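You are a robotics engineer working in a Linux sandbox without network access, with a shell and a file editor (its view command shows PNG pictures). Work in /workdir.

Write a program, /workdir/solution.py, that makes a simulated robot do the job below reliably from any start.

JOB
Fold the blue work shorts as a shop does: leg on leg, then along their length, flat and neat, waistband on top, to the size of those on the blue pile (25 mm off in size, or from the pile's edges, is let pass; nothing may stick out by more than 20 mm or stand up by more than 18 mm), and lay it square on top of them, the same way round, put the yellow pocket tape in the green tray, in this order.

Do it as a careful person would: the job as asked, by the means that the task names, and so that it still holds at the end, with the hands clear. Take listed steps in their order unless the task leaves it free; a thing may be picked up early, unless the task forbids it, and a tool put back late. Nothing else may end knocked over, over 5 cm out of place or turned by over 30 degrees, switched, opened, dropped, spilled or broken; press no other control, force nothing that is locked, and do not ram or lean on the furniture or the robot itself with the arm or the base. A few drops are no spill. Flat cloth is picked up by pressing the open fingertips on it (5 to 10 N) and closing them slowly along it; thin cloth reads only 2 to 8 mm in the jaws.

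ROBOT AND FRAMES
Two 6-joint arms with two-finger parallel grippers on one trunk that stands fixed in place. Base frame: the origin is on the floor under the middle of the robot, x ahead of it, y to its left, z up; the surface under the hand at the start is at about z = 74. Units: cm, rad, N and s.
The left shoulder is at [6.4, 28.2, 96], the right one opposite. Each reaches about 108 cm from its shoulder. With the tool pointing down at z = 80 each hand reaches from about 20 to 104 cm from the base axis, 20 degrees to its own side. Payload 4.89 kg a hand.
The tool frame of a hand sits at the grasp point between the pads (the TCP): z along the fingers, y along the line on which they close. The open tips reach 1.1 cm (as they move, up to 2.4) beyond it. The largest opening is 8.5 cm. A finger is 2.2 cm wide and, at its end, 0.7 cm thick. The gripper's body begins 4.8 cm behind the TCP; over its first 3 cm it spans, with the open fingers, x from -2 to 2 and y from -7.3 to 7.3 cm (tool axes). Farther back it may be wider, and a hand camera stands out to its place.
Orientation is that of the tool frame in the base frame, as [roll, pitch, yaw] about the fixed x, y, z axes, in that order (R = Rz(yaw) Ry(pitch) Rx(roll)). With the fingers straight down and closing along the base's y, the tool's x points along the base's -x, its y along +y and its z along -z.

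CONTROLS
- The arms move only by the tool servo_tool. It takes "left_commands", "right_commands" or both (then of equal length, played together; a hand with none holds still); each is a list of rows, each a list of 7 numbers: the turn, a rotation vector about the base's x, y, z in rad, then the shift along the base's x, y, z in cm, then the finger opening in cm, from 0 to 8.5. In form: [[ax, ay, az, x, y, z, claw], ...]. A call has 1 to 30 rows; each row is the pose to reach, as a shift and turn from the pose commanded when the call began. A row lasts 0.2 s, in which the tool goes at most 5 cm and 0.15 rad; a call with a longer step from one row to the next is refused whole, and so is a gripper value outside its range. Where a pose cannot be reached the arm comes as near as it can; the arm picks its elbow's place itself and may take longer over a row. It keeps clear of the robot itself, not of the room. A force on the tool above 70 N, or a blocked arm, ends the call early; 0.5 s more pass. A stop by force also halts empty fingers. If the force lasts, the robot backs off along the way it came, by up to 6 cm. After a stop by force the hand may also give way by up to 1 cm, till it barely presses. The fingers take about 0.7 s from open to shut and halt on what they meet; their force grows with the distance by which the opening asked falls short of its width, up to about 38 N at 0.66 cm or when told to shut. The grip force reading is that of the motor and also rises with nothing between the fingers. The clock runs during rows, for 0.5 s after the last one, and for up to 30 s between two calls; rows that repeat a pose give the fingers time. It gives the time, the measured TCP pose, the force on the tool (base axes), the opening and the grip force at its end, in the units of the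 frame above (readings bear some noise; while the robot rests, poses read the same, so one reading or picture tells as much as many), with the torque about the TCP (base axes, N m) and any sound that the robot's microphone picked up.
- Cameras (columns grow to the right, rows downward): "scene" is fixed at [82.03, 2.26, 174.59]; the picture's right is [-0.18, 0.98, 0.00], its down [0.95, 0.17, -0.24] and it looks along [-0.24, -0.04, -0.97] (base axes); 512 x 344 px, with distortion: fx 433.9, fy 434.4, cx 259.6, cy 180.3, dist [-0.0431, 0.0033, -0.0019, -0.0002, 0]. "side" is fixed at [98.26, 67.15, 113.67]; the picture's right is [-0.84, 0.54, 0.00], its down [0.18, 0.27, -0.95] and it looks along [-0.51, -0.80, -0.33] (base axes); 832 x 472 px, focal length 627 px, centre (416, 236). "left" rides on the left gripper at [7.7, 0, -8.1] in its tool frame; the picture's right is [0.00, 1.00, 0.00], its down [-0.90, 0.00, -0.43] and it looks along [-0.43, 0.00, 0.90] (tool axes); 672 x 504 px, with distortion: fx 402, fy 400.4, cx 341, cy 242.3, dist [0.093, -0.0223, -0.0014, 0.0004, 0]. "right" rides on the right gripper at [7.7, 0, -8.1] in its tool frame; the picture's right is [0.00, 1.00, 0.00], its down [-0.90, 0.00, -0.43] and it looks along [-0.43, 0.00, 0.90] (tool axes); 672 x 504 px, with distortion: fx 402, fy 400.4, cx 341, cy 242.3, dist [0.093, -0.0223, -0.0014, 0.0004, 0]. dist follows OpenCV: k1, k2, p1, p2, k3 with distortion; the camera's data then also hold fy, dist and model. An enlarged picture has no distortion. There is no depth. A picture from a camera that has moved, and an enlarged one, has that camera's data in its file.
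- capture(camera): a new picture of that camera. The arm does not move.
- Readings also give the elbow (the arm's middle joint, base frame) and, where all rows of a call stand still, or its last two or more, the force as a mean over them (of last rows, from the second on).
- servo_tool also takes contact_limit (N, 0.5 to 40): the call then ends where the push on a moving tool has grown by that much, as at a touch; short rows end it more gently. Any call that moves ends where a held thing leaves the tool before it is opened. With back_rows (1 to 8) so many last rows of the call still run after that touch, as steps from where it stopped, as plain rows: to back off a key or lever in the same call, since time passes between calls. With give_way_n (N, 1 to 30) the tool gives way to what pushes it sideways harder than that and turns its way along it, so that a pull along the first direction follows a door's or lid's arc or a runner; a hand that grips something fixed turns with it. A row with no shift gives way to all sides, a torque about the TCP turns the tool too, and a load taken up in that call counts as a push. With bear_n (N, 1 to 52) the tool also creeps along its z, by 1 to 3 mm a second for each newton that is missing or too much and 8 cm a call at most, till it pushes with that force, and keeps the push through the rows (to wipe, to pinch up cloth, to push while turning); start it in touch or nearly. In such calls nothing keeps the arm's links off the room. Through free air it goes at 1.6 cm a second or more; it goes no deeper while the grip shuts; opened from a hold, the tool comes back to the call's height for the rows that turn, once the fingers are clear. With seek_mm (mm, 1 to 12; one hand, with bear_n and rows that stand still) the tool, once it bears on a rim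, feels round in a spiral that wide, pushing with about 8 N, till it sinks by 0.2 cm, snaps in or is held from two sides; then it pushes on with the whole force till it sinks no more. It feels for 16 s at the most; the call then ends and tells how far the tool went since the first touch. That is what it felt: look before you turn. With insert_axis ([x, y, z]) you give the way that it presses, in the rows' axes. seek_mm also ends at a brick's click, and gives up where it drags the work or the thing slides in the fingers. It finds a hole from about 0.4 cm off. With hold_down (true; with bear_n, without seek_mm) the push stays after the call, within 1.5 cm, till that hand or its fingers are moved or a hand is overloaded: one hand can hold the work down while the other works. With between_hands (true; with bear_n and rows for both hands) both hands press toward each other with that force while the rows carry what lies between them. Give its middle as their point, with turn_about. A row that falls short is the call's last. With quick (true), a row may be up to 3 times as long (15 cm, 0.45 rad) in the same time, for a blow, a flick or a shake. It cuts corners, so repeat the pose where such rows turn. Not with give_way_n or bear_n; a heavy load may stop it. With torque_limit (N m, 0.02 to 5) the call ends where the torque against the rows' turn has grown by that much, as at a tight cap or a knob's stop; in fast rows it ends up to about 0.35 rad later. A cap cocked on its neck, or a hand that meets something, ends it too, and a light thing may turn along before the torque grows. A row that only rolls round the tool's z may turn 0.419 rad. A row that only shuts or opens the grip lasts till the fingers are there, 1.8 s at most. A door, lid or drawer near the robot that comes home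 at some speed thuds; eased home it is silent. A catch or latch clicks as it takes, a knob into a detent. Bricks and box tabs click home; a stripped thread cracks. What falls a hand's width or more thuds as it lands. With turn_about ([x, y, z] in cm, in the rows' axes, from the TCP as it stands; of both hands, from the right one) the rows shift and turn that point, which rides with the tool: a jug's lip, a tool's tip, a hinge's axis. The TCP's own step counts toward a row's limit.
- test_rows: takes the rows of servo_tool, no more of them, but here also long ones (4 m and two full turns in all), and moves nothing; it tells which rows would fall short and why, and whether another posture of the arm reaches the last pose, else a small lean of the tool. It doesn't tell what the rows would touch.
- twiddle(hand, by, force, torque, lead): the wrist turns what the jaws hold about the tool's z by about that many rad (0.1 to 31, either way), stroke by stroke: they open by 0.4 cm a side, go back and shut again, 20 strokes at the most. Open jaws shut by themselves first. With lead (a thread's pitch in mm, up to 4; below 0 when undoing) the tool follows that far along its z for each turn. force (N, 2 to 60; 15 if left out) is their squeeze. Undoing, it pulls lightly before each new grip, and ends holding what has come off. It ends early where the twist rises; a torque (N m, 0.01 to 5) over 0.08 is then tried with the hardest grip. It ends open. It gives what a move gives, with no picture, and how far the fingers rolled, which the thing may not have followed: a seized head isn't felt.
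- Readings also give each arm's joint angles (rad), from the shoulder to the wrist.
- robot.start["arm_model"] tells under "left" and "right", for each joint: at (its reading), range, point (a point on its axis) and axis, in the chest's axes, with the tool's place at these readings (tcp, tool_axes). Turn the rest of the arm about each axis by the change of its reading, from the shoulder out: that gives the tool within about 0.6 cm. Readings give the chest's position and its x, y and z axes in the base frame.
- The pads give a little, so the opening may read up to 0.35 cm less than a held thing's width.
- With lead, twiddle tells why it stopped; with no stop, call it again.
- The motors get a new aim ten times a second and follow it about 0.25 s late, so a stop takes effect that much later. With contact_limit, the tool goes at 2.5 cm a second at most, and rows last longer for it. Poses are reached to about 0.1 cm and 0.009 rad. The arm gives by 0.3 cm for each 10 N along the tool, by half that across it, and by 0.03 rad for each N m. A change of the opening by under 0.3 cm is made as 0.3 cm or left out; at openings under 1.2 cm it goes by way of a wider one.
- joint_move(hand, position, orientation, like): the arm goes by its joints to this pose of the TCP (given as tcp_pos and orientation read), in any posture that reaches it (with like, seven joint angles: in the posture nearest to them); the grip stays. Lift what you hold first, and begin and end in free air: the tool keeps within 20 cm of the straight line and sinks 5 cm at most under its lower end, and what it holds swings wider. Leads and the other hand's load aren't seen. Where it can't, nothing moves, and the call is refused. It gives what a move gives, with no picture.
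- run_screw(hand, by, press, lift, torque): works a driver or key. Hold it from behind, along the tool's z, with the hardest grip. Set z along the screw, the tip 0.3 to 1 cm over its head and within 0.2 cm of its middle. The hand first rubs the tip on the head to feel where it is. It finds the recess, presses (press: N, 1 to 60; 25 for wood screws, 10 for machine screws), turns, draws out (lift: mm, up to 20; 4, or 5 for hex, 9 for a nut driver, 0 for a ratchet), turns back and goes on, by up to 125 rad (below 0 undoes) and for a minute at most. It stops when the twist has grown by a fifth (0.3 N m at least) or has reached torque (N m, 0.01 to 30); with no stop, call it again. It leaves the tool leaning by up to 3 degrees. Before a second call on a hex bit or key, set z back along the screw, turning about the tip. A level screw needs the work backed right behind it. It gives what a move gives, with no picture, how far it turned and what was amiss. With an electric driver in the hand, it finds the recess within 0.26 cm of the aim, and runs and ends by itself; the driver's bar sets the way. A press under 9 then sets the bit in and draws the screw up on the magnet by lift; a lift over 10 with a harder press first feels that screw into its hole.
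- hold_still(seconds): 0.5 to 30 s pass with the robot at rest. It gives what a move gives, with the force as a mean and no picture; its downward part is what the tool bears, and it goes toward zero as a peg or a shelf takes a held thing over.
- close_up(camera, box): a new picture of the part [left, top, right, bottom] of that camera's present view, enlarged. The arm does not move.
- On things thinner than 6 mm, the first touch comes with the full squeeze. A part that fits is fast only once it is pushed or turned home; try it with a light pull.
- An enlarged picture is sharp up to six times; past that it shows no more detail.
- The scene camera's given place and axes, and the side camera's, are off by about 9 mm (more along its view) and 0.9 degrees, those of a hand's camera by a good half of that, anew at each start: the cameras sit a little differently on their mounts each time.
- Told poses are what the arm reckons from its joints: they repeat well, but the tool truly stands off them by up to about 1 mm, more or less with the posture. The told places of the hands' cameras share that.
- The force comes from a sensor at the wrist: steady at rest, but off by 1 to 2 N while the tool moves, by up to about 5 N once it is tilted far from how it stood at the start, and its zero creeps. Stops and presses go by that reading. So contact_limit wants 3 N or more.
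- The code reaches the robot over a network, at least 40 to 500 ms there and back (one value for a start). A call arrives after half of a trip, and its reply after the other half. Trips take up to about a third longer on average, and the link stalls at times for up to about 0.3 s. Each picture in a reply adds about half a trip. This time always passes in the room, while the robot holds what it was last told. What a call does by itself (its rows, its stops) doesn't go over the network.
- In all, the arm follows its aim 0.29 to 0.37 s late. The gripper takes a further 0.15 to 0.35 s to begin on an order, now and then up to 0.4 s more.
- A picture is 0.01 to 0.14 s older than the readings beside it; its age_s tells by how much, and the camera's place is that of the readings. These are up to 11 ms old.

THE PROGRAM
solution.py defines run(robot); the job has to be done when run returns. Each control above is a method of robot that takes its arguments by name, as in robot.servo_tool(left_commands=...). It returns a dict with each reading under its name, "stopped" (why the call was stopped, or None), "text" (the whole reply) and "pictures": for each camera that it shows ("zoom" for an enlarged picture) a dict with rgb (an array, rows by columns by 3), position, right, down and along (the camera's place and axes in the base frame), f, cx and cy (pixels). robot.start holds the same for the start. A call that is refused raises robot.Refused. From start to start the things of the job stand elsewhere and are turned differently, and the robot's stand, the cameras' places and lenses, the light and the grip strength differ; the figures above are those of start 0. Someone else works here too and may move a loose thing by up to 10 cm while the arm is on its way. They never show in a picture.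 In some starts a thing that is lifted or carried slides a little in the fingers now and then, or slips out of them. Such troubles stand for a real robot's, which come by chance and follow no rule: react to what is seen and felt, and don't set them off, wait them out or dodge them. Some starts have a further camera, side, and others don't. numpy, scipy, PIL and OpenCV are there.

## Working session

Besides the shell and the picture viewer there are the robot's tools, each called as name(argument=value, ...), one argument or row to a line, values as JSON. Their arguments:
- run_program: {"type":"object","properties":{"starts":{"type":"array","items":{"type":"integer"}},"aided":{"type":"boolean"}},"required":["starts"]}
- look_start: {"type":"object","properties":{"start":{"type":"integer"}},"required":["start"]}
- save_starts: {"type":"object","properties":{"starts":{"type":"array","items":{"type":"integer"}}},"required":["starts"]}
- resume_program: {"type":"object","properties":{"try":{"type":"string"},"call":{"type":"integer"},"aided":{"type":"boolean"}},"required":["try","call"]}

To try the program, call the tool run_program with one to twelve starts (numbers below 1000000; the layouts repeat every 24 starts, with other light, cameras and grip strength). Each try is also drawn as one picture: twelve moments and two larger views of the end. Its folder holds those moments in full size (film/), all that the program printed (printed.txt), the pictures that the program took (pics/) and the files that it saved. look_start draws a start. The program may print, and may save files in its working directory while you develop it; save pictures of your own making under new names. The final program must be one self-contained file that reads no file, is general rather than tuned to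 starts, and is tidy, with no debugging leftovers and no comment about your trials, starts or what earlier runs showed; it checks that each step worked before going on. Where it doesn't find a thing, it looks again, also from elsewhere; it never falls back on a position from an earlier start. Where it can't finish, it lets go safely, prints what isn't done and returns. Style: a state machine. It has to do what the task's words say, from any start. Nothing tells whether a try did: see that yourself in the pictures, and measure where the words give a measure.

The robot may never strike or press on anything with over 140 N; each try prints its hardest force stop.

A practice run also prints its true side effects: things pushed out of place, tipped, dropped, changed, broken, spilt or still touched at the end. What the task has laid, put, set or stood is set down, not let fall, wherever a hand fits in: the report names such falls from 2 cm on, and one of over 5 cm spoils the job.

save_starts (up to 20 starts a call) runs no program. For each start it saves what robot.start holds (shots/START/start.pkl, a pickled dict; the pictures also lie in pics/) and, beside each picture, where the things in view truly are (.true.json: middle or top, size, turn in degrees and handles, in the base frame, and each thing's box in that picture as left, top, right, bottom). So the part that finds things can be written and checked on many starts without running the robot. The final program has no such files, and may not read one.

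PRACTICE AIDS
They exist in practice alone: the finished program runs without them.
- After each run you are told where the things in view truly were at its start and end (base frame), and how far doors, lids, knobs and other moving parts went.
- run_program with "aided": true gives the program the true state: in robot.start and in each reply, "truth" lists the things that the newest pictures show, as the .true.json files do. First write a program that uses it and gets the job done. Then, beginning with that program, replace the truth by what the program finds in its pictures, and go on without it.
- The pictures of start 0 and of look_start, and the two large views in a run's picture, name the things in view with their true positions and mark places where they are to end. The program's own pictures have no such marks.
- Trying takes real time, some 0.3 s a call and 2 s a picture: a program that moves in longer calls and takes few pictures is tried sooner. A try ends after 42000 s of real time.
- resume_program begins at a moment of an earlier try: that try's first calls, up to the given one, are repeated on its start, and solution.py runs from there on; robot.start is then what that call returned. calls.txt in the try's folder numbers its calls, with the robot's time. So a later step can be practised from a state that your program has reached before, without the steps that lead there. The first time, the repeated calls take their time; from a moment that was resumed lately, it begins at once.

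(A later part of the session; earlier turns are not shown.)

```bash
cd /workdir/dev; wc -l core.py job.py e13.py dbg.py ideal.py; cat core.py
```

```text
  702 core.py
  912 job.py
   25 e13.py
   84 dbg.py
   38 ideal.py
 1761 total
"""Folds the work shorts onto their pile, then puts the pocket tape in the tray.

Lengths are in cm and angles in degrees, in the robot's base frame.
"""
from collections import Counter, namedtuple
from enum import Enum, auto
from itertools import product

import cv2
import numpy as np
from scipy.ndimage import map_coordinates
from scipy.optimize import least_squares
from scipy.spatial.transform import Rotation

HANDS = ("left", "right")
SIDE = {"left": 1.0, "right": -1.0}
OTHER = {"left": "right", "right": "left"}
TABLE_Z = 74.0
UP = np.array([0.0, 0.0, 1.0])
DOWN = np.diag([-1.0, 1.0, -1.0])
WIDE = 8.5
FINGERTIP = 2.4

WAIST, RISE, HIP, LENGTH = 37.6, 28.7, 27.3, 46.5
HALF_SHORTS = np.array([(0.0, 0.0), (0.0, WAIST / 2), (-27.0, HIP), (-LENGTH, 29.7), (-LENGTH, 5.5), (-RISE, 0.0)])
TAPE_LABEL_Z = TABLE_Z + 2.6
TAPE_GRIP_Z = TABLE_Z + 2.5
TRAY_MIDDLE_Z = TABLE_Z + 1.2
TRAY_OUTLINE = np.array([(-7.0, -4.3), (7.0, -4.3), (7.0, 4.3), (-7.0, 4.3)])
PILE_SIZE = np.array([26.9, 30.6])
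PILE_TOP = TABLE_Z + 3.2
PILE_OUTLINE = np.array([(0.0, -0.2), (26.9, 0.0), (26.9, 19.0), (23.0, 19.0), (19.4, 21.2), (19.4, 28.8),
                         (18.0, 28.9), (17.9, 30.4), (4.0, 29.0), (0.0, 27.3)])


# ---------------------------------------------------------------- geometry

def first(items):
    """The first item that is there, or None."""
    return next((item for item in items if item is not None), None)


def unit(v):
    v = np.asarray(v, float)
    return v / max(np.linalg.norm(v), 1e-9)


def dist(a, b):
    return float(np.linalg.norm(np.asarray(a, float) - b))


def mix(a, b, share):
    return a + share * (b - a)


def heading(v):
    return float(np.degrees(np.arctan2(v[1], v[0])))


def direction(degrees):
    return np.array([np.cos(np.radians(degrees)), np.sin(np.radians(degrees))])


def left_of(v):
    return np.array([-v[1], v[0]])


def wrap(degrees, period=360.0):
    return (degrees + period / 2) % period - period / 2


def at(xy, z):
    return np.array([xy[0], xy[1], z], float)


def turn(axis, degrees):
    return Rotation.from_rotvec(unit(axis) * np.radians(degrees)).as_matrix()


def tool(yaw, tilt=0.0, towards=None):
    """Fingers down and turned by yaw, then their tips swung by tilt towards a heading."""
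    axis = at(-left_of(direction(yaw if towards is None else towards)), 0.0)
    return turn(axis, tilt) @ turn(UP, yaw) @ DOWN


def finger_reach(opening):
    """How far the fingertips stand beyond the TCP."""
    return FINGERTIP - 0.017 * opening ** 2


class Arm:
    """Closed-form reach and link positions of one arm."""

    OFFSET, UPPER, FORE, WRIST, TOOL = 13.3, 42.5, 39.2, 10.0, 24.2

    def __init__(self, start, hand):
        self.side = SIDE[hand]
        self.base = np.add(start["arm_model"][hand]["point"][0], start["chest position"])

    def azimuth(self, pos):
        d = np.asarray(pos[:2], float) - self.base[:2]
        return heading(d) + self.side * np.degrees(np.arcsin(self.OFFSET / max(np.linalg.norm(d), 14.0)))

    def wrist(self, pos, rot):
        centre = pos - self.TOOL * rot[:, 2]
        normal = at(left_of(direction(self.azimuth(centre))), 0.0)
        axis = unit(np.cross(rot[:, 2], normal))
        return centre, normal, axis, centre - self.WRIST * axis + self.side * self.OFFSET * normal

    def roll(self, pose):
        """How far the last joint is turned from the middle of its range."""
        axis = self.wrist(pose.pos, pose.rot)[2]
        return heading((-axis @ pose.rot[:, 0], axis @ pose.rot[:, 1]))

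    def reaches(self, pos, rot, spare=1.5):
        _, normal, axis, wrist = self.wrist(pos, rot)
        return (17.0 < dist(wrist, self.base) < self.UPPER + self.FORE - spare
                and abs(normal @ rot[:, 2]) < 0.9 and axis @ rot[:, 0] < 0.9)

    def leaning_path(self, tips, rot, spare=1.5):
        """Poses with the shut fingertips at the tips, all swung out or in from rot as little as the reach asks."""
        axis = at(-left_of(direction(self.azimuth(tips[-1]))), 0.0)
        for tilt in sorted(np.arange(-50.0, 100.0, 2.5), key=abs):
            leaned = turn(axis, tilt) @ rot
            if leaned[2, 2] < 0.2 and all(self.reaches(tip - FINGERTIP * leaned[:, 2], leaned, spare) for tip in tips[::-1]):
                return [Pose(tip - FINGERTIP * leaned[:, 2], leaned) for tip in tips]
        return None

    def leaning(self, tip, rot):
        return first(self.leaning_path([tip], rot) or [])

    def spheres(self, pos, rot):
        """Centres and radii of balls that cover the arm and its hand."""
        centre, normal, axis, wrist = self.wrist(pos, rot)
        line, span = unit(wrist - self.base), dist(wrist, self.base)
        along = (self.UPPER ** 2 - self.FORE ** 2 + span ** 2) / (2 * span)
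        elbow = self.base + along * line + np.sqrt(max(self.UPPER ** 2 - along ** 2, 0)) * np.cross(line, normal)
        inward = -self.side * self.OFFSET * normal
        links = [(self.base + inward, elbow + inward, 7.5), (elbow + inward, elbow, 7.5), (elbow, wrist, 6.5),
                 (wrist, wrist + inward, 6.5), (wrist + inward - 3 * axis, centre, 6.5),
                 (centre - 3 * rot[:, 2], pos - 12 * rot[:, 2], 6.0),
                 (pos + rot @ [0, -5, -7], pos + rot @ [0, 5, -7], 4.0),
                 (pos + rot @ [0, -4, -1], pos + rot @ [0, 4, -1], 3.0),
                 (pos + rot @ [4, 0, -12], pos + rot @ [8, 0, -9], 4.0)]
        parts = [np.linspace([*a, r], [*b, r], int(dist(a, b) / 3) + 2) for a, b, r in links]
        return np.vstack(parts)


# ---------------------------------------------------------------- motion

class Trouble(Exception):
    """A step did not go as planned; the state machine decides how to go on."""


class Pose(namedtuple("Pose", "pos rot grip", defaults=(None, None, None))):

    @property
    def tip(self):
        return self.pos + FINGERTIP * self.rot[:, 2]


class Move:
    """Rows of 0.2 s for one or both hands, put together leg by leg and then played."""

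    def __init__(self, body):
        self.body = body
        self.rows = [dict(body.aim)]
        self.hands = set()

    def end(self, hand):
        return self.rows[-1][hand]

    def to(self, goals, step=4.5, rows=1, smooth=False):
        """A straight leg to the goals; what a goal leaves out stays as it is."""
        legs = {}
        for hand, goal in goals.items():
            start = self.end(hand)
            shift = np.zeros(3) if goal.pos is None else goal.pos - start.pos
            spin = np.zeros(3) if goal.rot is None else Rotation.from_matrix(goal.rot @ start.rot.T).as_rotvec()
            legs[hand] = start, shift, spin, 0.0 if goal.grip is None else goal.grip - start.grip
            rows = max(rows, np.linalg.norm(shift) / step, np.linalg.norm(spin) / (0.03 * max(step, 4.5)))
        count = int(np.ceil(rows * (1.5 if smooth else 1.0) - 1e-6))
        for s in np.arange(1, count + 1) / count:
            s = s * s * (3 - 2 * s) if smooth else s
            self.rows.append({**self.rows[-1], **{
                hand: Pose(start.pos + s * shift, Rotation.from_rotvec(s * spin).as_matrix() @ start.rot, start.grip + s * widen)
                for hand, (start, shift, spin, widen) in legs.items()}})
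        self.hands.update(goals)
        return self

    def shift(self, hands, by, grip=None, **pace):
        return self.to({h: Pose(self.end(h).pos + by, None, grip) for h in hands}, **pace)

    def wait(self, hands, rows, grip=None):
        """Stays in place but for a hair's breadth, as rows that stand still would each wait for the fingers."""
        for row in range(rows):
            self.to({h: Pose(self.end(h).pos + (0.12 * (-1) ** row, 0.0, 0.0), None,
                             None if grip is None else mix(self.end(h).grip, grip, 1 / (rows - row))) for h in hands})
        return self

    def run(self, **options):
        stopped = self.play(**options)
        if stopped:
            raise Trouble(stopped)

    def play(self, **options):
        """Returns why the robot stopped early, or None."""
        body, todo = self.body, self.rows[1:]
        while todo:
            rows = {h: np.array([self.command(body.aim[h], row[h]) for row in todo[:30]]) for h in self.hands}
            turned = np.max([np.linalg.norm(r[:, :3], axis=1) for r in rows.values()], axis=0)
            count = max(int(np.cumprod(turned < 2.0).sum()), 1)
            steps = np.vstack([np.diff(r[:count], axis=0, prepend=0.0) for r in rows.values()])
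            quick = np.linalg.norm(steps[:, 3:6], axis=1).max() > 4.98 or np.linalg.norm(steps[:, :3], axis=1).max() > 0.149
            commands = {h + "_commands": np.round(r[:count], 4).tolist() for h, r in rows.items()}
            body.state = body.robot.servo_tool(**commands, **options, **({"quick": True} if quick else {}))
            last, todo = todo[count - 1], todo[count:]
            for hand in self.hands:
                body.aim[hand] = Pose(body.pos(hand), body.rot(hand), last[hand].grip)
            if body.state["stopped"]:
                return body.state["stopped"]
            if any(dist(body.pos(h), last[h].pos) > 2.5 or dist(body.rot(h), last[h].rot) > 0.12 for h in self.hands):
                return "an arm fell short"
        return None

    @staticmethod
    def command(base, pose):
        return [*Rotation.from_matrix(pose.rot @ base.rot.T).as_rotvec(), *(pose.pos - base.pos), np.clip(pose.grip, 0.0, WIDE)]


class Body:
    """The robot's two hands: where they are, and what they see."""

    CAMERA = np.array([7.7, 0.0, -8.1])
    SIGHT = 21.0

    def __init__(self, robot):
        self.robot = robot
        self.state = robot.start
        self.arm = {h: Arm(robot.start, h) for h in HANDS}
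        self.mounting = {}
        self.aim = {h: Pose(self.pos(h), self.rot(h), WIDE if self.opening(h) > 1.6 else 0.0) for h in HANDS}

    def pos(self, hand):
        return np.array(self.state[hand + "_tcp_pos"], float)

    def rot(self, hand):
        return Rotation.from_euler("xyz", self.state[hand + "_orientation"]).as_matrix()

    def opening(self, hand):
        return self.state[hand + "_opening"]

    def move(self):
        return Move(self)

    def gap(self, poses):
        """The least distance between the two arms."""
        a, b = (self.arm[h].spheres(poses[h].pos, poses[h].rot) for h in HANDS)
        return float((np.linalg.norm(a[:, None, :3] - b[:, :3], axis=2) - a[:, None, 3] - b[:, 3]).min())

    def viewpoint(self, hand, target, distance, yaw=None):
        """The most upright pose from which the camera sees a place on the table clear of the fingers."""
        arm = self.arm[hand]
        azimuth = arm.azimuth(target)
        side = at(left_of(direction(azimuth if yaw is None else yaw)), 0.0)
        for slant in np.radians(sorted(np.arange(-40.0, 70.0, 4.0), key=lambda s: abs(s - 1.0))):
            sight = at(np.sin(slant) * direction(azimuth), -np.cos(slant))
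            y = unit(side - (side @ sight) * sight)
            z = turn(y, self.SIGHT) @ sight
            rot = np.column_stack([np.cross(y, z), y, z])
            pos = at(target, TABLE_Z) - distance * sight - rot @ self.CAMERA
            if arm.reaches(pos, rot):
                return Pose(pos, rot, WIDE)
        raise Trouble("no view of that place")

    def capture(self, camera):
        """A picture, with the parts that the robot itself hides marked."""
        pic = remounted(self.robot.capture(camera=camera)["pictures"][camera], self.mounting.get(camera, np.zeros(6)))
        hidden = robot_mask(pic, camera, {h: (self.arm[h], self.pos(h), self.rot(h), self.opening(h)) for h in HANDS})
        return {**pic, "camera": camera, "hidden": hidden}


# ---------------------------------------------------------------- pictures

def camera_axes(pic):
    return np.array([pic["right"], pic["down"], pic["along"]], float).T


def remounted(pic, error):
    """The picture with its camera shifted and turned by the error, in the camera's own axes."""
    axes = camera_axes(pic)
    right, down, along = (axes @ Rotation.from_rotvec(error[3:], degrees=True).as_matrix()).T
    return {**pic, "position": pic["position"] + axes @ error[:3], "right": right, "down": down, "along": along}


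def mounting_error(sightings):
    """The camera's error that makes its sightings of one mark agree, and the worst miss that is left."""
    def misses(x):
        found = []
        for pic, point in sightings:
            moved = remounted(pic, x[:6])
            ray = camera_axes(moved) @ camera_axes(pic).T @ (point - pic["position"])
            found.append((moved["position"] + ray * (point[2] - moved["position"][2]) / ray[2])[:2] - x[6:])
        return np.ravel(found)

    fit = least_squares(lambda x: np.r_[misses(x) / 0.15, x[:6] / 0.5], np.r_[np.zeros(6), sightings[-1][1][:2]]).x
    return fit[:6], np.abs(misses(fit)).max()


def project(pic, points):
    d = np.asarray(points, np.float32) - np.float32(pic["position"])
    depth = d @ np.float32(pic["along"])
    safe = np.maximum(depth, 0.5)
    x, y = d @ np.float32(pic["right"]) / safe, d @ np.float32(pic["down"]) / safe
    k1, k2, p1, p2, _ = pic.get("dist", np.zeros(5))
    r2 = np.minimum(x * x + y * y, 1.5)
    gain = 1 + r2 * (k1 + r2 * k2)
    u = pic["cx"] + pic["f"] * (x * gain + 2 * p1 * x * y + p2 * (r2 + 2 * x * x))
    v = pic["cy"] + pic.get("fy", pic["f"]) * (y * gain + 2 * p2 * x * y + p1 * (r2 + 2 * y * y))
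    return np.stack([u, v], -1).astype(np.float32), depth


def robot_mask(pic, camera, hands):
    mask = np.zeros(pic["rgb"].shape[:2], np.uint8)
    for hand, (arm, pos, rot, opening) in hands.items():
        if hand == camera:
            for side in (-1, 1):
                inner, end = opening / 2 - 0.5, finger_reach(opening) + 0.3
                finger = [(x, side * y, z) for x in (-1.65, 1.65) for y, z in
                          ((inner, end), (inner + 2.0, end), (inner + 4.1, -3.5), (inner - 0.6, -5.0), (inner + 4.1, -5.0))]
                pixels, _ = project(pic, pos + np.array(finger) @ rot.T)
                cv2.fillConvexPoly(mask, cv2.convexHull(pixels.astype(np.int32)), 1)
        else:
            balls = arm.spheres(pos, rot)
            for pixel, depth, radius in zip(*project(pic, balls[:, :3]), balls[:, 3]):
                if depth > 8.0:
                    cv2.circle(mask, (int(pixel[0]), int(pixel[1])), int(1.15 * pic["f"] * radius / depth), 1, -1)
    return mask.astype(bool)


class Grid:
    """Square cells over the table's plane: columns run along x, rows along y."""

    CELL = 0.25
    ORIGIN = np.array([5.0, -80.0])
    SHAPE = (660, 540)
    XY = ORIGIN + CELL * np.dstack(np.meshgrid(np.arange(SHAPE[1]), np.arange(SHAPE[0])))

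    @classmethod
    def cells(cls, xy):
        return np.round((np.asarray(xy) - cls.ORIGIN) / cls.CELL).astype(np.int32)

    @classmethod
    def fill(cls, polygon):
< truncated lines 362-413 >
...b"], pixels, None, cv2.INTER_LINEAR)
        free = np.uint8(~pic["hidden"])
        free[:2] = free[-2:] = free[:, :2] = free[:, -2:] = 0
        self.seen = cv2.remap(free, pixels, None, cv2.INTER_NEAREST).astype(bool) & (depth > 1.0)
        colour = np.log(cv2.GaussianBlur(rgb.astype(np.float32), (0, 0), 0.8) + 3.0)
        where = self.seen if table is None else self.seen & table
        samples = colour[where][::7] if where.sum() > 700 else colour.reshape(-1, 3)[::7]
        warm = 2 * samples[:, 0] - samples[:, 2]
        white = np.median(samples[warm >= np.percentile(warm, 85)], axis=0)
        colour -= white
        self.light = colour[..., 0]
        self.green = colour[..., 1] - colour[..., 0]
        self.blue = colour[..., 2] - colour[..., 0]
        grey = np.log(cv2.GaussianBlur(pic["rgb"].astype(np.float32).sum(2), (0, 0), 0.7) + 10.0)
        self.grey = cv2.GaussianBlur(cv2.remap(grey, pixels, None, cv2.INTER_LINEAR), (0, 0), 0.8)

    def table(self):
        return self.seen & (self.light > -0.42) & (np.abs(self.blue) < 0.12) & (np.abs(self.green) < 0.07)

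    def cloth(self):
        return (self.seen & (self.blue - 0.2 * self.light > 0.3) & (self.blue > -0.1) & (self.light < -0.3)
                & (self.green < 0.72 * self.blue + 0.08))

    def yellow(self):
        return self.seen & (self.blue < -0.55) & (self.green < 0.1) & (self.green > -0.4) & (self.light > -0.9)

    def tray(self):
        return self.seen & (self.green > 0.4) & (self.green - self.blue > 0.3)


def cloth_in(views):
    """Cells that some view shows as cloth and none as bare table."""
    return np.any([v.cloth() for v in views], axis=0) & ~np.any([v.table() for v in views], axis=0)


def best_span(values):
    """First and last index of the run with the largest sum."""
    total = np.r_[0.0, np.cumsum(values)]
    last = int(np.argmax(total - np.minimum.accumulate(total)))
    return int(np.argmin(total[:last + 1])), last


def best_path(gain, bend):
    """For each row the column of the path that gathers the most gain, where a step sideways costs bend."""
    total, steps = gain[0], []
    for row in gain[1:]:
        ways = np.array([np.r_[-np.inf, total[:-1]] - bend, total, np.r_[total[1:], -np.inf] - bend])
        total = ways.max(0) + row
        steps.append(ways.argmax(0) - 1)
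    path = [int(total.argmax())]
    for step in steps[::-1]:
        path.insert(0, path[0] + step[path[0]])
    return np.arange(len(gain)), np.array(path)


class Table:
    """The rectangle of the table top; inward points from its near edge to its far edge."""

    def __init__(self, views):
        votes = np.zeros(Grid.SHAPE, np.float32)
        for v in views:
            plain = v.table()
            votes += np.where(plain, np.clip(1.4 + 5 * v.light, -0.3, 1), np.where(v.cloth() | v.tray(), -0.05, -1.0)) * v.seen
        votes = np.clip(votes, -1, 1) - 0.02
        parts = Grid.blobs(Grid.morph(votes > 0.5, cv2.MORPH_OPEN, 1.5), 1500.0)
        if not parts:
            raise Trouble("the table is not in view")
        (cx, cy), (w, h), angle = cv2.minAreaRect(Grid.outline(parts[0]).astype(np.float32))
        angle += 90.0 if w > h else 0.0
        angle += 180.0 if direction(angle) @ (cx, cy) < 0 else 0.0
        fits = [self.fit(votes, np.array([cx, cy]), angle + change) for change in np.arange(-6.0, 6.1, 0.5)]
        _, self.yaw, self.middle, self.half = max(fits, key=lambda f: f[0])
        self.yaw = wrap(self.yaw)
        self.inward = direction(self.yaw)
        self.across = left_of(self.inward)
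        self.mask = self.clearance(Grid.XY) > 0.0

    @staticmethod
    def fit(votes, middle, yaw):
        steps = np.arange(-80.0, 80.0, 0.5)
        axes = np.array([direction(yaw), left_of(direction(yaw))])
        cut = Grid.read(votes, middle + steps[:, None, None] * axes[0] + steps[None, :, None] * axes[1])
        rows, cols = (130, 190), (90, 230)
        for _ in range(3):
            rows = best_span(cut[:, cols[0]:cols[1]].sum(1))
            cols = best_span(cut[rows[0]:rows[1]].sum(0))
        spans = np.array([rows, cols]) * 0.5 - 80.25
        return cut[rows[0]:rows[1], cols[0]:cols[1]].sum(), yaw, middle + spans.mean(1) @ axes, np.diff(spans)[:, 0] / 2

    def clearance(self, xy):
        """How far a point lies inside the nearest edge."""
        d = np.asarray(xy) - self.middle
        return np.minimum(self.half[0] - np.abs(d @ self.inward), self.half[1] - np.abs(d @ self.across))


def inward_at(mask, point, radius=5.0):
    inside = Grid.XY[mask]
    return unit(inside[np.linalg.norm(inside - point, axis=1) < radius].mean(0) - point)


def corners(mask, radius=4.0):
    """Convex corners of an outline, the sharpest first, as (tip, inward direction, opening angle)."""
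    size = 2 * int(radius / Grid.CELL) + 1
    disc = cv2.getStructuringElement(cv2.MORPH_ELLIPSE, (size, size)).astype(np.float32)
    line = Grid.outline(mask)
    angle = 360.0 * Grid.read(cv2.filter2D(mask.astype(np.float32), -1, disc / disc.sum()), line)
    found = []
    for k in np.argsort(angle):
        if angle[k] > 150.0:
            break
        if all(dist(line[k], tip) > 1.5 * radius for tip, _, _ in found):
            found.append((line[k], inward_at(mask, line[k]), float(angle[k])))
    return found


class Frame:
    """Axes of a thing on the table: a runs along its length, b to the right of that."""

    def __init__(self, origin, yaw):
        self.origin, self.yaw = np.asarray(origin, float), yaw
        self.a = direction(yaw)
        self.b = -left_of(self.a)

    def place(self, ab):
        return self.origin + np.asarray(ab, float) @ np.array([self.a, self.b])

    def local(self, xy):
        return (np.asarray(xy) - self.origin) @ np.array([self.a, self.b]).T

    def moved(self, ab):
        return Frame(self.place(ab), self.yaw)

    def along(self, points, weights=None):
        """The frame shifted sideways and turned so that its a axis runs through the points."""
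        slope, offset = np.polyfit(*self.local(points).T, 1, w=weights)
        return Frame(self.place((0.0, offset)), self.yaw - np.degrees(np.arctan(slope)))


def patch(a_range, b_range, count=8):
    return np.array([(a, b) for a in np.linspace(*a_range, count) for b in np.linspace(*b_range, count)])


def line_between(start, end, spacing=0.5):
    return np.linspace(start, end, int(dist(start, end) / spacing) + 2)


def along_outline(polygon, spacing=1.0):
    return np.vstack([line_between(p, q, spacing)[:-1] for p, q in zip(polygon, np.roll(polygon, -1, axis=0))])


def whole_part(view, mask, table, least, most):
    """The largest part of the mask on the table, if its area is right and all of it is in the picture."""
    parts = Grid.blobs(Grid.morph(mask & (table.clearance(Grid.XY) > -1.0), cv2.MORPH_CLOSE, 0.5), least)
    return next((part for part in parts if Grid.area(part) < most and view.seen[Grid.morph(part, cv2.MORPH_DILATE, 0.5)].all()), None)


def find_tape(pic, table):
    view = TopView(pic, TAPE_LABEL_Z, table.mask)
    part = whole_part(view, view.yellow(), table, 8.0, 50.0)
    if part is None or table.clearance(Grid.XY[part].mean(0)) < 1.0 or np.ptp(Grid.XY[part], axis=0).max() > 10.0:
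        return None
    label = part & (view.light < -0.7) & (view.blue > -0.3)
    return Frame(Grid.XY[label if Grid.area(label) > 2.0 else part].mean(0), table.yaw)


def find_tray(pic, table):
    view = TopView(pic, TRAY_MIDDLE_Z, table.mask)
    part = whole_part(view, view.tray(), table, 70.0, 250.0)
    if part is None:
        return None
    middle, (w, h), angle = cv2.minAreaRect(Grid.outline(part).astype(np.float32))
    return Frame(middle, angle + (90.0 if h > w else 0.0))


def find_pile(pics, table):
    """The pile's frame, from the corner where its fold meets its straight side."""
    views = [TopView(pic, PILE_TOP - 0.6, table.mask) for pic in pics]
    cloth = Grid.morph(cloth_in(views) & (table.clearance(Grid.XY) > -2.0), cv2.MORPH_CLOSE, 0.5)
    votes = (cloth.astype(np.float32) - (np.any([v.table() for v in views], axis=0) & ~cloth))[::4, ::4]
    middle, best = PILE_SIZE / 2, (-np.inf,)
    for yaw in range(0, 360, 6):
        shape = np.round(Frame((25, 25), yaw).place(PILE_OUTLINE - middle) * 16).astype(np.int32)
        inside = cv2.fillPoly(np.zeros((51, 51), np.uint8), [shape], 1, shift=4)
        ring = cv2.dilate(inside, np.ones((5, 5), np.uint8)) - inside
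        score = cv2.filter2D(votes, -1, (inside / inside.sum() - ring / ring.sum()).astype(np.float32) / 2)
        cell = np.unravel_index(np.argmax(score), score.shape)
        best = max(best, (score[cell], yaw, *Grid.XY[::4, ::4][cell]))
    if best[0] < 0.7:
        return None
    outside, rim = Grid.outside(cloth), along_outline(PILE_OUTLINE) - middle
    start = np.array(best[1:])
    fit = least_squares(lambda p: outside(Frame(p[1:] + start[1:] - 10.0, p[0] + start[0] - 10.0).place(rim)), [10.0] * 3,
                        loss="cauchy", f_scale=0.5, diff_step=0.01).x + start - 10.0
    return Frame(fit[1:], wrap(fit[0])).moved(-middle)


def far_edge(pic, pile, table):
    """How far the cloth reaches ahead, in lanes along the pile's length; NaN in lanes that are hidden."""
    view, ahead = TopView(pic, PILE_TOP, table.mask), np.arange(22.0, 40.0, 0.25)
    lanes = pile.place(np.dstack(np.meshgrid(ahead, np.arange(4.0, 14.1))))
    cloth, bare = Grid.read(view.cloth(), lanes) & (table.clearance(lanes) > 1.0), Grid.read(view.seen & ~view.cloth(), lanes)
    ends = [best_span(lane)[1] for lane in cloth * 1.0 - bare]
    return np.array([ahead[end - 1] if end and lane[end:end + 6].any() else np.nan for end, lane in zip(ends, bare | (table.clearance(lanes) < 1.0))])


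def stack_fault(pic, pile, table):
    """What is amiss with the shorts on the pile, or None."""
    view = TopView(pic, PILE_TOP + 0.8, table.mask)
    shape = Grid.fill(pile.place(PILE_OUTLINE))
    cloth = Grid.morph(view.cloth() & (table.clearance(Grid.XY) > 1.5), cv2.MORPH_OPEN, 0.5)
    stack = first(part for part in Grid.blobs(cloth, 300.0) if (part & shape).any())
    if stack is None:
        raise Trouble("the pile is not in view")
    if np.max(np.abs(pile.local(Grid.XY[stack]) - PILE_SIZE / 2) - PILE_SIZE / 2) > 2.3 or Grid.depth(~shape)[stack].max() > 3.5:
        return "the shorts stick out over the pile"
    grey = Grid.sample(view.grey, pile.place(np.dstack(np.meshgrid(np.arange(3.25, 25.3, 0.25), np.arange(2.5, 15.6, 0.5)))))
    ridge = np.clip(grey[:, 3:-3] - np.maximum(grey[:, :-6], grey[:, 6:]), -0.05, 0.2)
    return "a fold runs across the top of the shorts" if ridge[best_path(ridge, 0.004)].mean() > 0.07 else None


class Shorts:
    """The shorts as they lie on the table, seen from above."""

    def __init__(self, views, mask):
        self.views, self.mask = views, mask
        self.outside = Grid.outside(mask)
        self.outline = Grid.outline(mask)
        self.middle = Grid.XY[mask].mean(0)
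        self.area = Grid.area(mask)
        self.seen = np.any([view.seen for view in views], axis=0)

    def all_in_view(self, table):
        rim = Grid.morph(self.mask, cv2.MORPH_DILATE, 1.0) & ~self.mask & table.mask
        return bool(rim.any() and self.seen[rim].mean() > 0.95)

    def edge(self, start, way, most):
        """How far one goes from start before leaving the cloth."""
        steps = np.arange(0.0, most, 0.1)
        inside = self.outside(start + steps[:, None] * way) < 0.0
        return most if inside.all() else float(steps[np.argmin(inside)])

    def farthest(self, way):
        return self.outline[np.argmax(self.outline @ way)]

    def two_corners(self, frame, flare):
        """The left and the right corner of the end that the frame points to; with more flare, ones farther to the sides."""
        return [self.farthest(frame.a - SIDE[h] * flare * frame.b) for h in HANDS]

    def notch(self, start, end):
        """How far the cloth's edge recedes from the line between two points."""
        return float(self.outside(line_between(mix(start, end, 0.25), mix(start, end, 0.75))).max())

    def trace(self, frame, length, stray):
        """Follows a stitched line back from the frame's origin; gives its points and how plain each is."""
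        strip = frame.place(np.dstack(np.meshgrid(-np.arange(0.0, length, 0.5), np.arange(-stray - 0.5, stray + 0.51, 0.25), indexing="ij")))
        gain = 0.0
        for view in self.views:
            grey = Grid.sample(view.grey, strip)
            valley = np.minimum(grey[:, :-4], grey[:, 4:]) - grey[:, 2:-2]
            faint = np.maximum(grey[:, :-4], grey[:, 4:]) - grey[:, 2:-2] < 0.2
            gain = np.maximum(gain, np.clip((valley - 0.008) / 0.018, 0.0, 1.4) * faint * Grid.read(view.seen, strip[:, 2:-2]))
        path = best_path(gain, 0.3)
        return strip[:, 2:-2][path], np.minimum(gain[path], 1.0)

    def centre_seam(self, guess, slack):
        """Both ends of the centre seam, if the shorts lie open with their waist where the guess points."""
        left, right = self.two_corners(guess, 0.6)
        frame = Frame(mix(left, right, 0.5), heading(left - right) - 90.0)
        across = np.arange(-7.0, 7.1, 0.25)
        depths = np.array([15.0 + self.edge(frame.place((-15.0, b)), -frame.a, 25.0) for b in across])
        crotch = frame.place((-depths.min(), across[depths < depths.min() + 1.2].mean()))
        seam = Frame(frame.origin, heading(frame.origin - crotch))
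        points, plain = self.trace(seam.moved((-5.0, 0.0)), 8.0, 2.5)
        if plain.mean() > 0.6:
            seam = seam.moved((0.0, 0.6 * seam.local(points[:8])[:, 1].mean()))
        top = seam.place((self.edge(seam.place((-8.0, 0.0)), seam.a, 14.0) - 8.0, 0.0))
        misfits = abs(dist(left, right) - WAIST + 0.7) - 2.7, abs(dist(top, crotch) - RISE + 0.6) - 1.7, abs(frame.local(crotch)[1]) - 1.5
        return (top, crotch) if max(misfits) < slack else None

    def doubled(self, guess):
        """The frame at the waist's end of the fold of shorts that lie leg on leg."""
        frame = guess
        for _ in range(2):
            starts = frame.place([(a, 10.0) for a in np.arange(-26.0, -3.9, 1.0)])
            frame = frame.along([start - self.edge(start, -frame.b, 16.0) * frame.b for start in starts])
        ahead = np.median([self.edge(frame.place((-10.0, b)), frame.a, 18.0) for b in np.arange(2.0, 14.0)])
        return frame.moved((ahead - 10.0, 0.0))

    def covers(self, polygon, table, margin):
        """The share of a shape, but for a margin and what lies off the table, that is cloth."""
        core = (Grid.depth(Grid.fill(polygon)) > margin) & (table.clearance(Grid.XY) > 2.0) & self.seen
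        return float(self.mask[core].mean()) if core.any() else 0.0

    def beyond(self, polygon):
        """How far the cloth sticks out of a shape, and where."""
        out = Grid.read(Grid.depth(~Grid.fill(polygon)), self.outline)
        return float(out.max()), self.outline[np.argmax(out)]
```

```bash
cd /workdir/dev; sed -n 358,416p core.py
```

```text
    def read(cls, image, xy):
        c = cls.cells(xy)
        return image[np.clip(c[..., 1], 0, cls.SHAPE[0] - 1), np.clip(c[..., 0], 0, cls.SHAPE[1] - 1)]

    @classmethod
    def sample(cls, image, xy):
        cells = (np.reshape(xy, (-1, 2)) - cls.ORIGIN) / cls.CELL
        return map_coordinates(image, cells.T[::-1], order=1, mode="nearest").reshape(np.shape(xy)[:-1])

    @classmethod
    def morph(cls, mask, operation, radius):
        size = 2 * int(round(radius / cls.CELL)) + 1
        disc = cv2.getStructuringElement(cv2.MORPH_ELLIPSE, (size, size))
        return cv2.morphologyEx(mask.astype(np.uint8), operation, disc).astype(bool)

    @classmethod
    def depth(cls, mask):
        """How far each cell lies inside the mask."""
        return cls.CELL * cv2.distanceTransform(mask.astype(np.uint8), cv2.DIST_L2, 5)

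    @classmethod
    def outside(cls, mask):
        """A function that gives how far points lie outside the mask; inside, it is below zero."""
        field = cls.depth(~mask) - cls.depth(mask)
        return lambda xy: cls.sample(field, xy)

    @classmethod
    def area(cls, mask):
        return float(mask.sum()) * cls.CELL ** 2

    @classmethod
    def blobs(cls, mask, least):
        """Connected parts of at least that area, the largest first, with their holes filled."""
        found, _ = cv2.findContours(mask.astype(np.uint8), cv2.RETR_EXTERNAL, cv2.CHAIN_APPROX_SIMPLE)
        found = sorted((c for c in found if cv2.contourArea(c) * cls.CELL ** 2 >= least), key=cv2.contourArea, reverse=True)
        return [cv2.fillPoly(np.zeros(cls.SHAPE, np.uint8), [c], 1).astype(bool) for c in found]

    @classmethod
    def outline(cls, mask):
        found, _ = cv2.findContours(mask.astype(np.uint8), cv2.RETR_EXTERNAL, cv2.CHAIN_APPROX_NONE)
        return cls.ORIGIN + cls.CELL * max(found, key=cv2.contourArea)[:, 0]


class TopView:
    """A picture laid onto a level plane, with its colours taken relative to the table's."""

    def __init__(self, pic, z=TABLE_Z, table=None):
        pixels, depth = project(pic, np.dstack([Grid.XY, np.full(Grid.SHAPE, z)]))
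        rgb = cv2.remap(pic["rgb"], pixels, None, cv2.INTER_LINEAR)
        free = np.uint8(~pic["hidden"])
        free[:2] = free[-2:] = free[:, :2] = free[:, -2:] = 0
        self.seen = cv2.remap(free, pixels, None, cv2.INTER_NEAREST).astype(bool) & (depth > 1.0)
        colour = np.log(cv2.GaussianBlur(rgb.astype(np.float32), (0, 0), 0.8) + 3.0)
        where = self.seen if table is None else self.seen & table
        samples = colour[where][::7] if where.sum() > 700 else colour.reshape(-1, 3)[::7]
        warm = 2 * samples[:, 0] - samples[:, 2]
        white = np.median(samples[warm >= np.percentile(warm, 85)], axis=0)
        colour -= white
        self.light = colour[..., 0]
```

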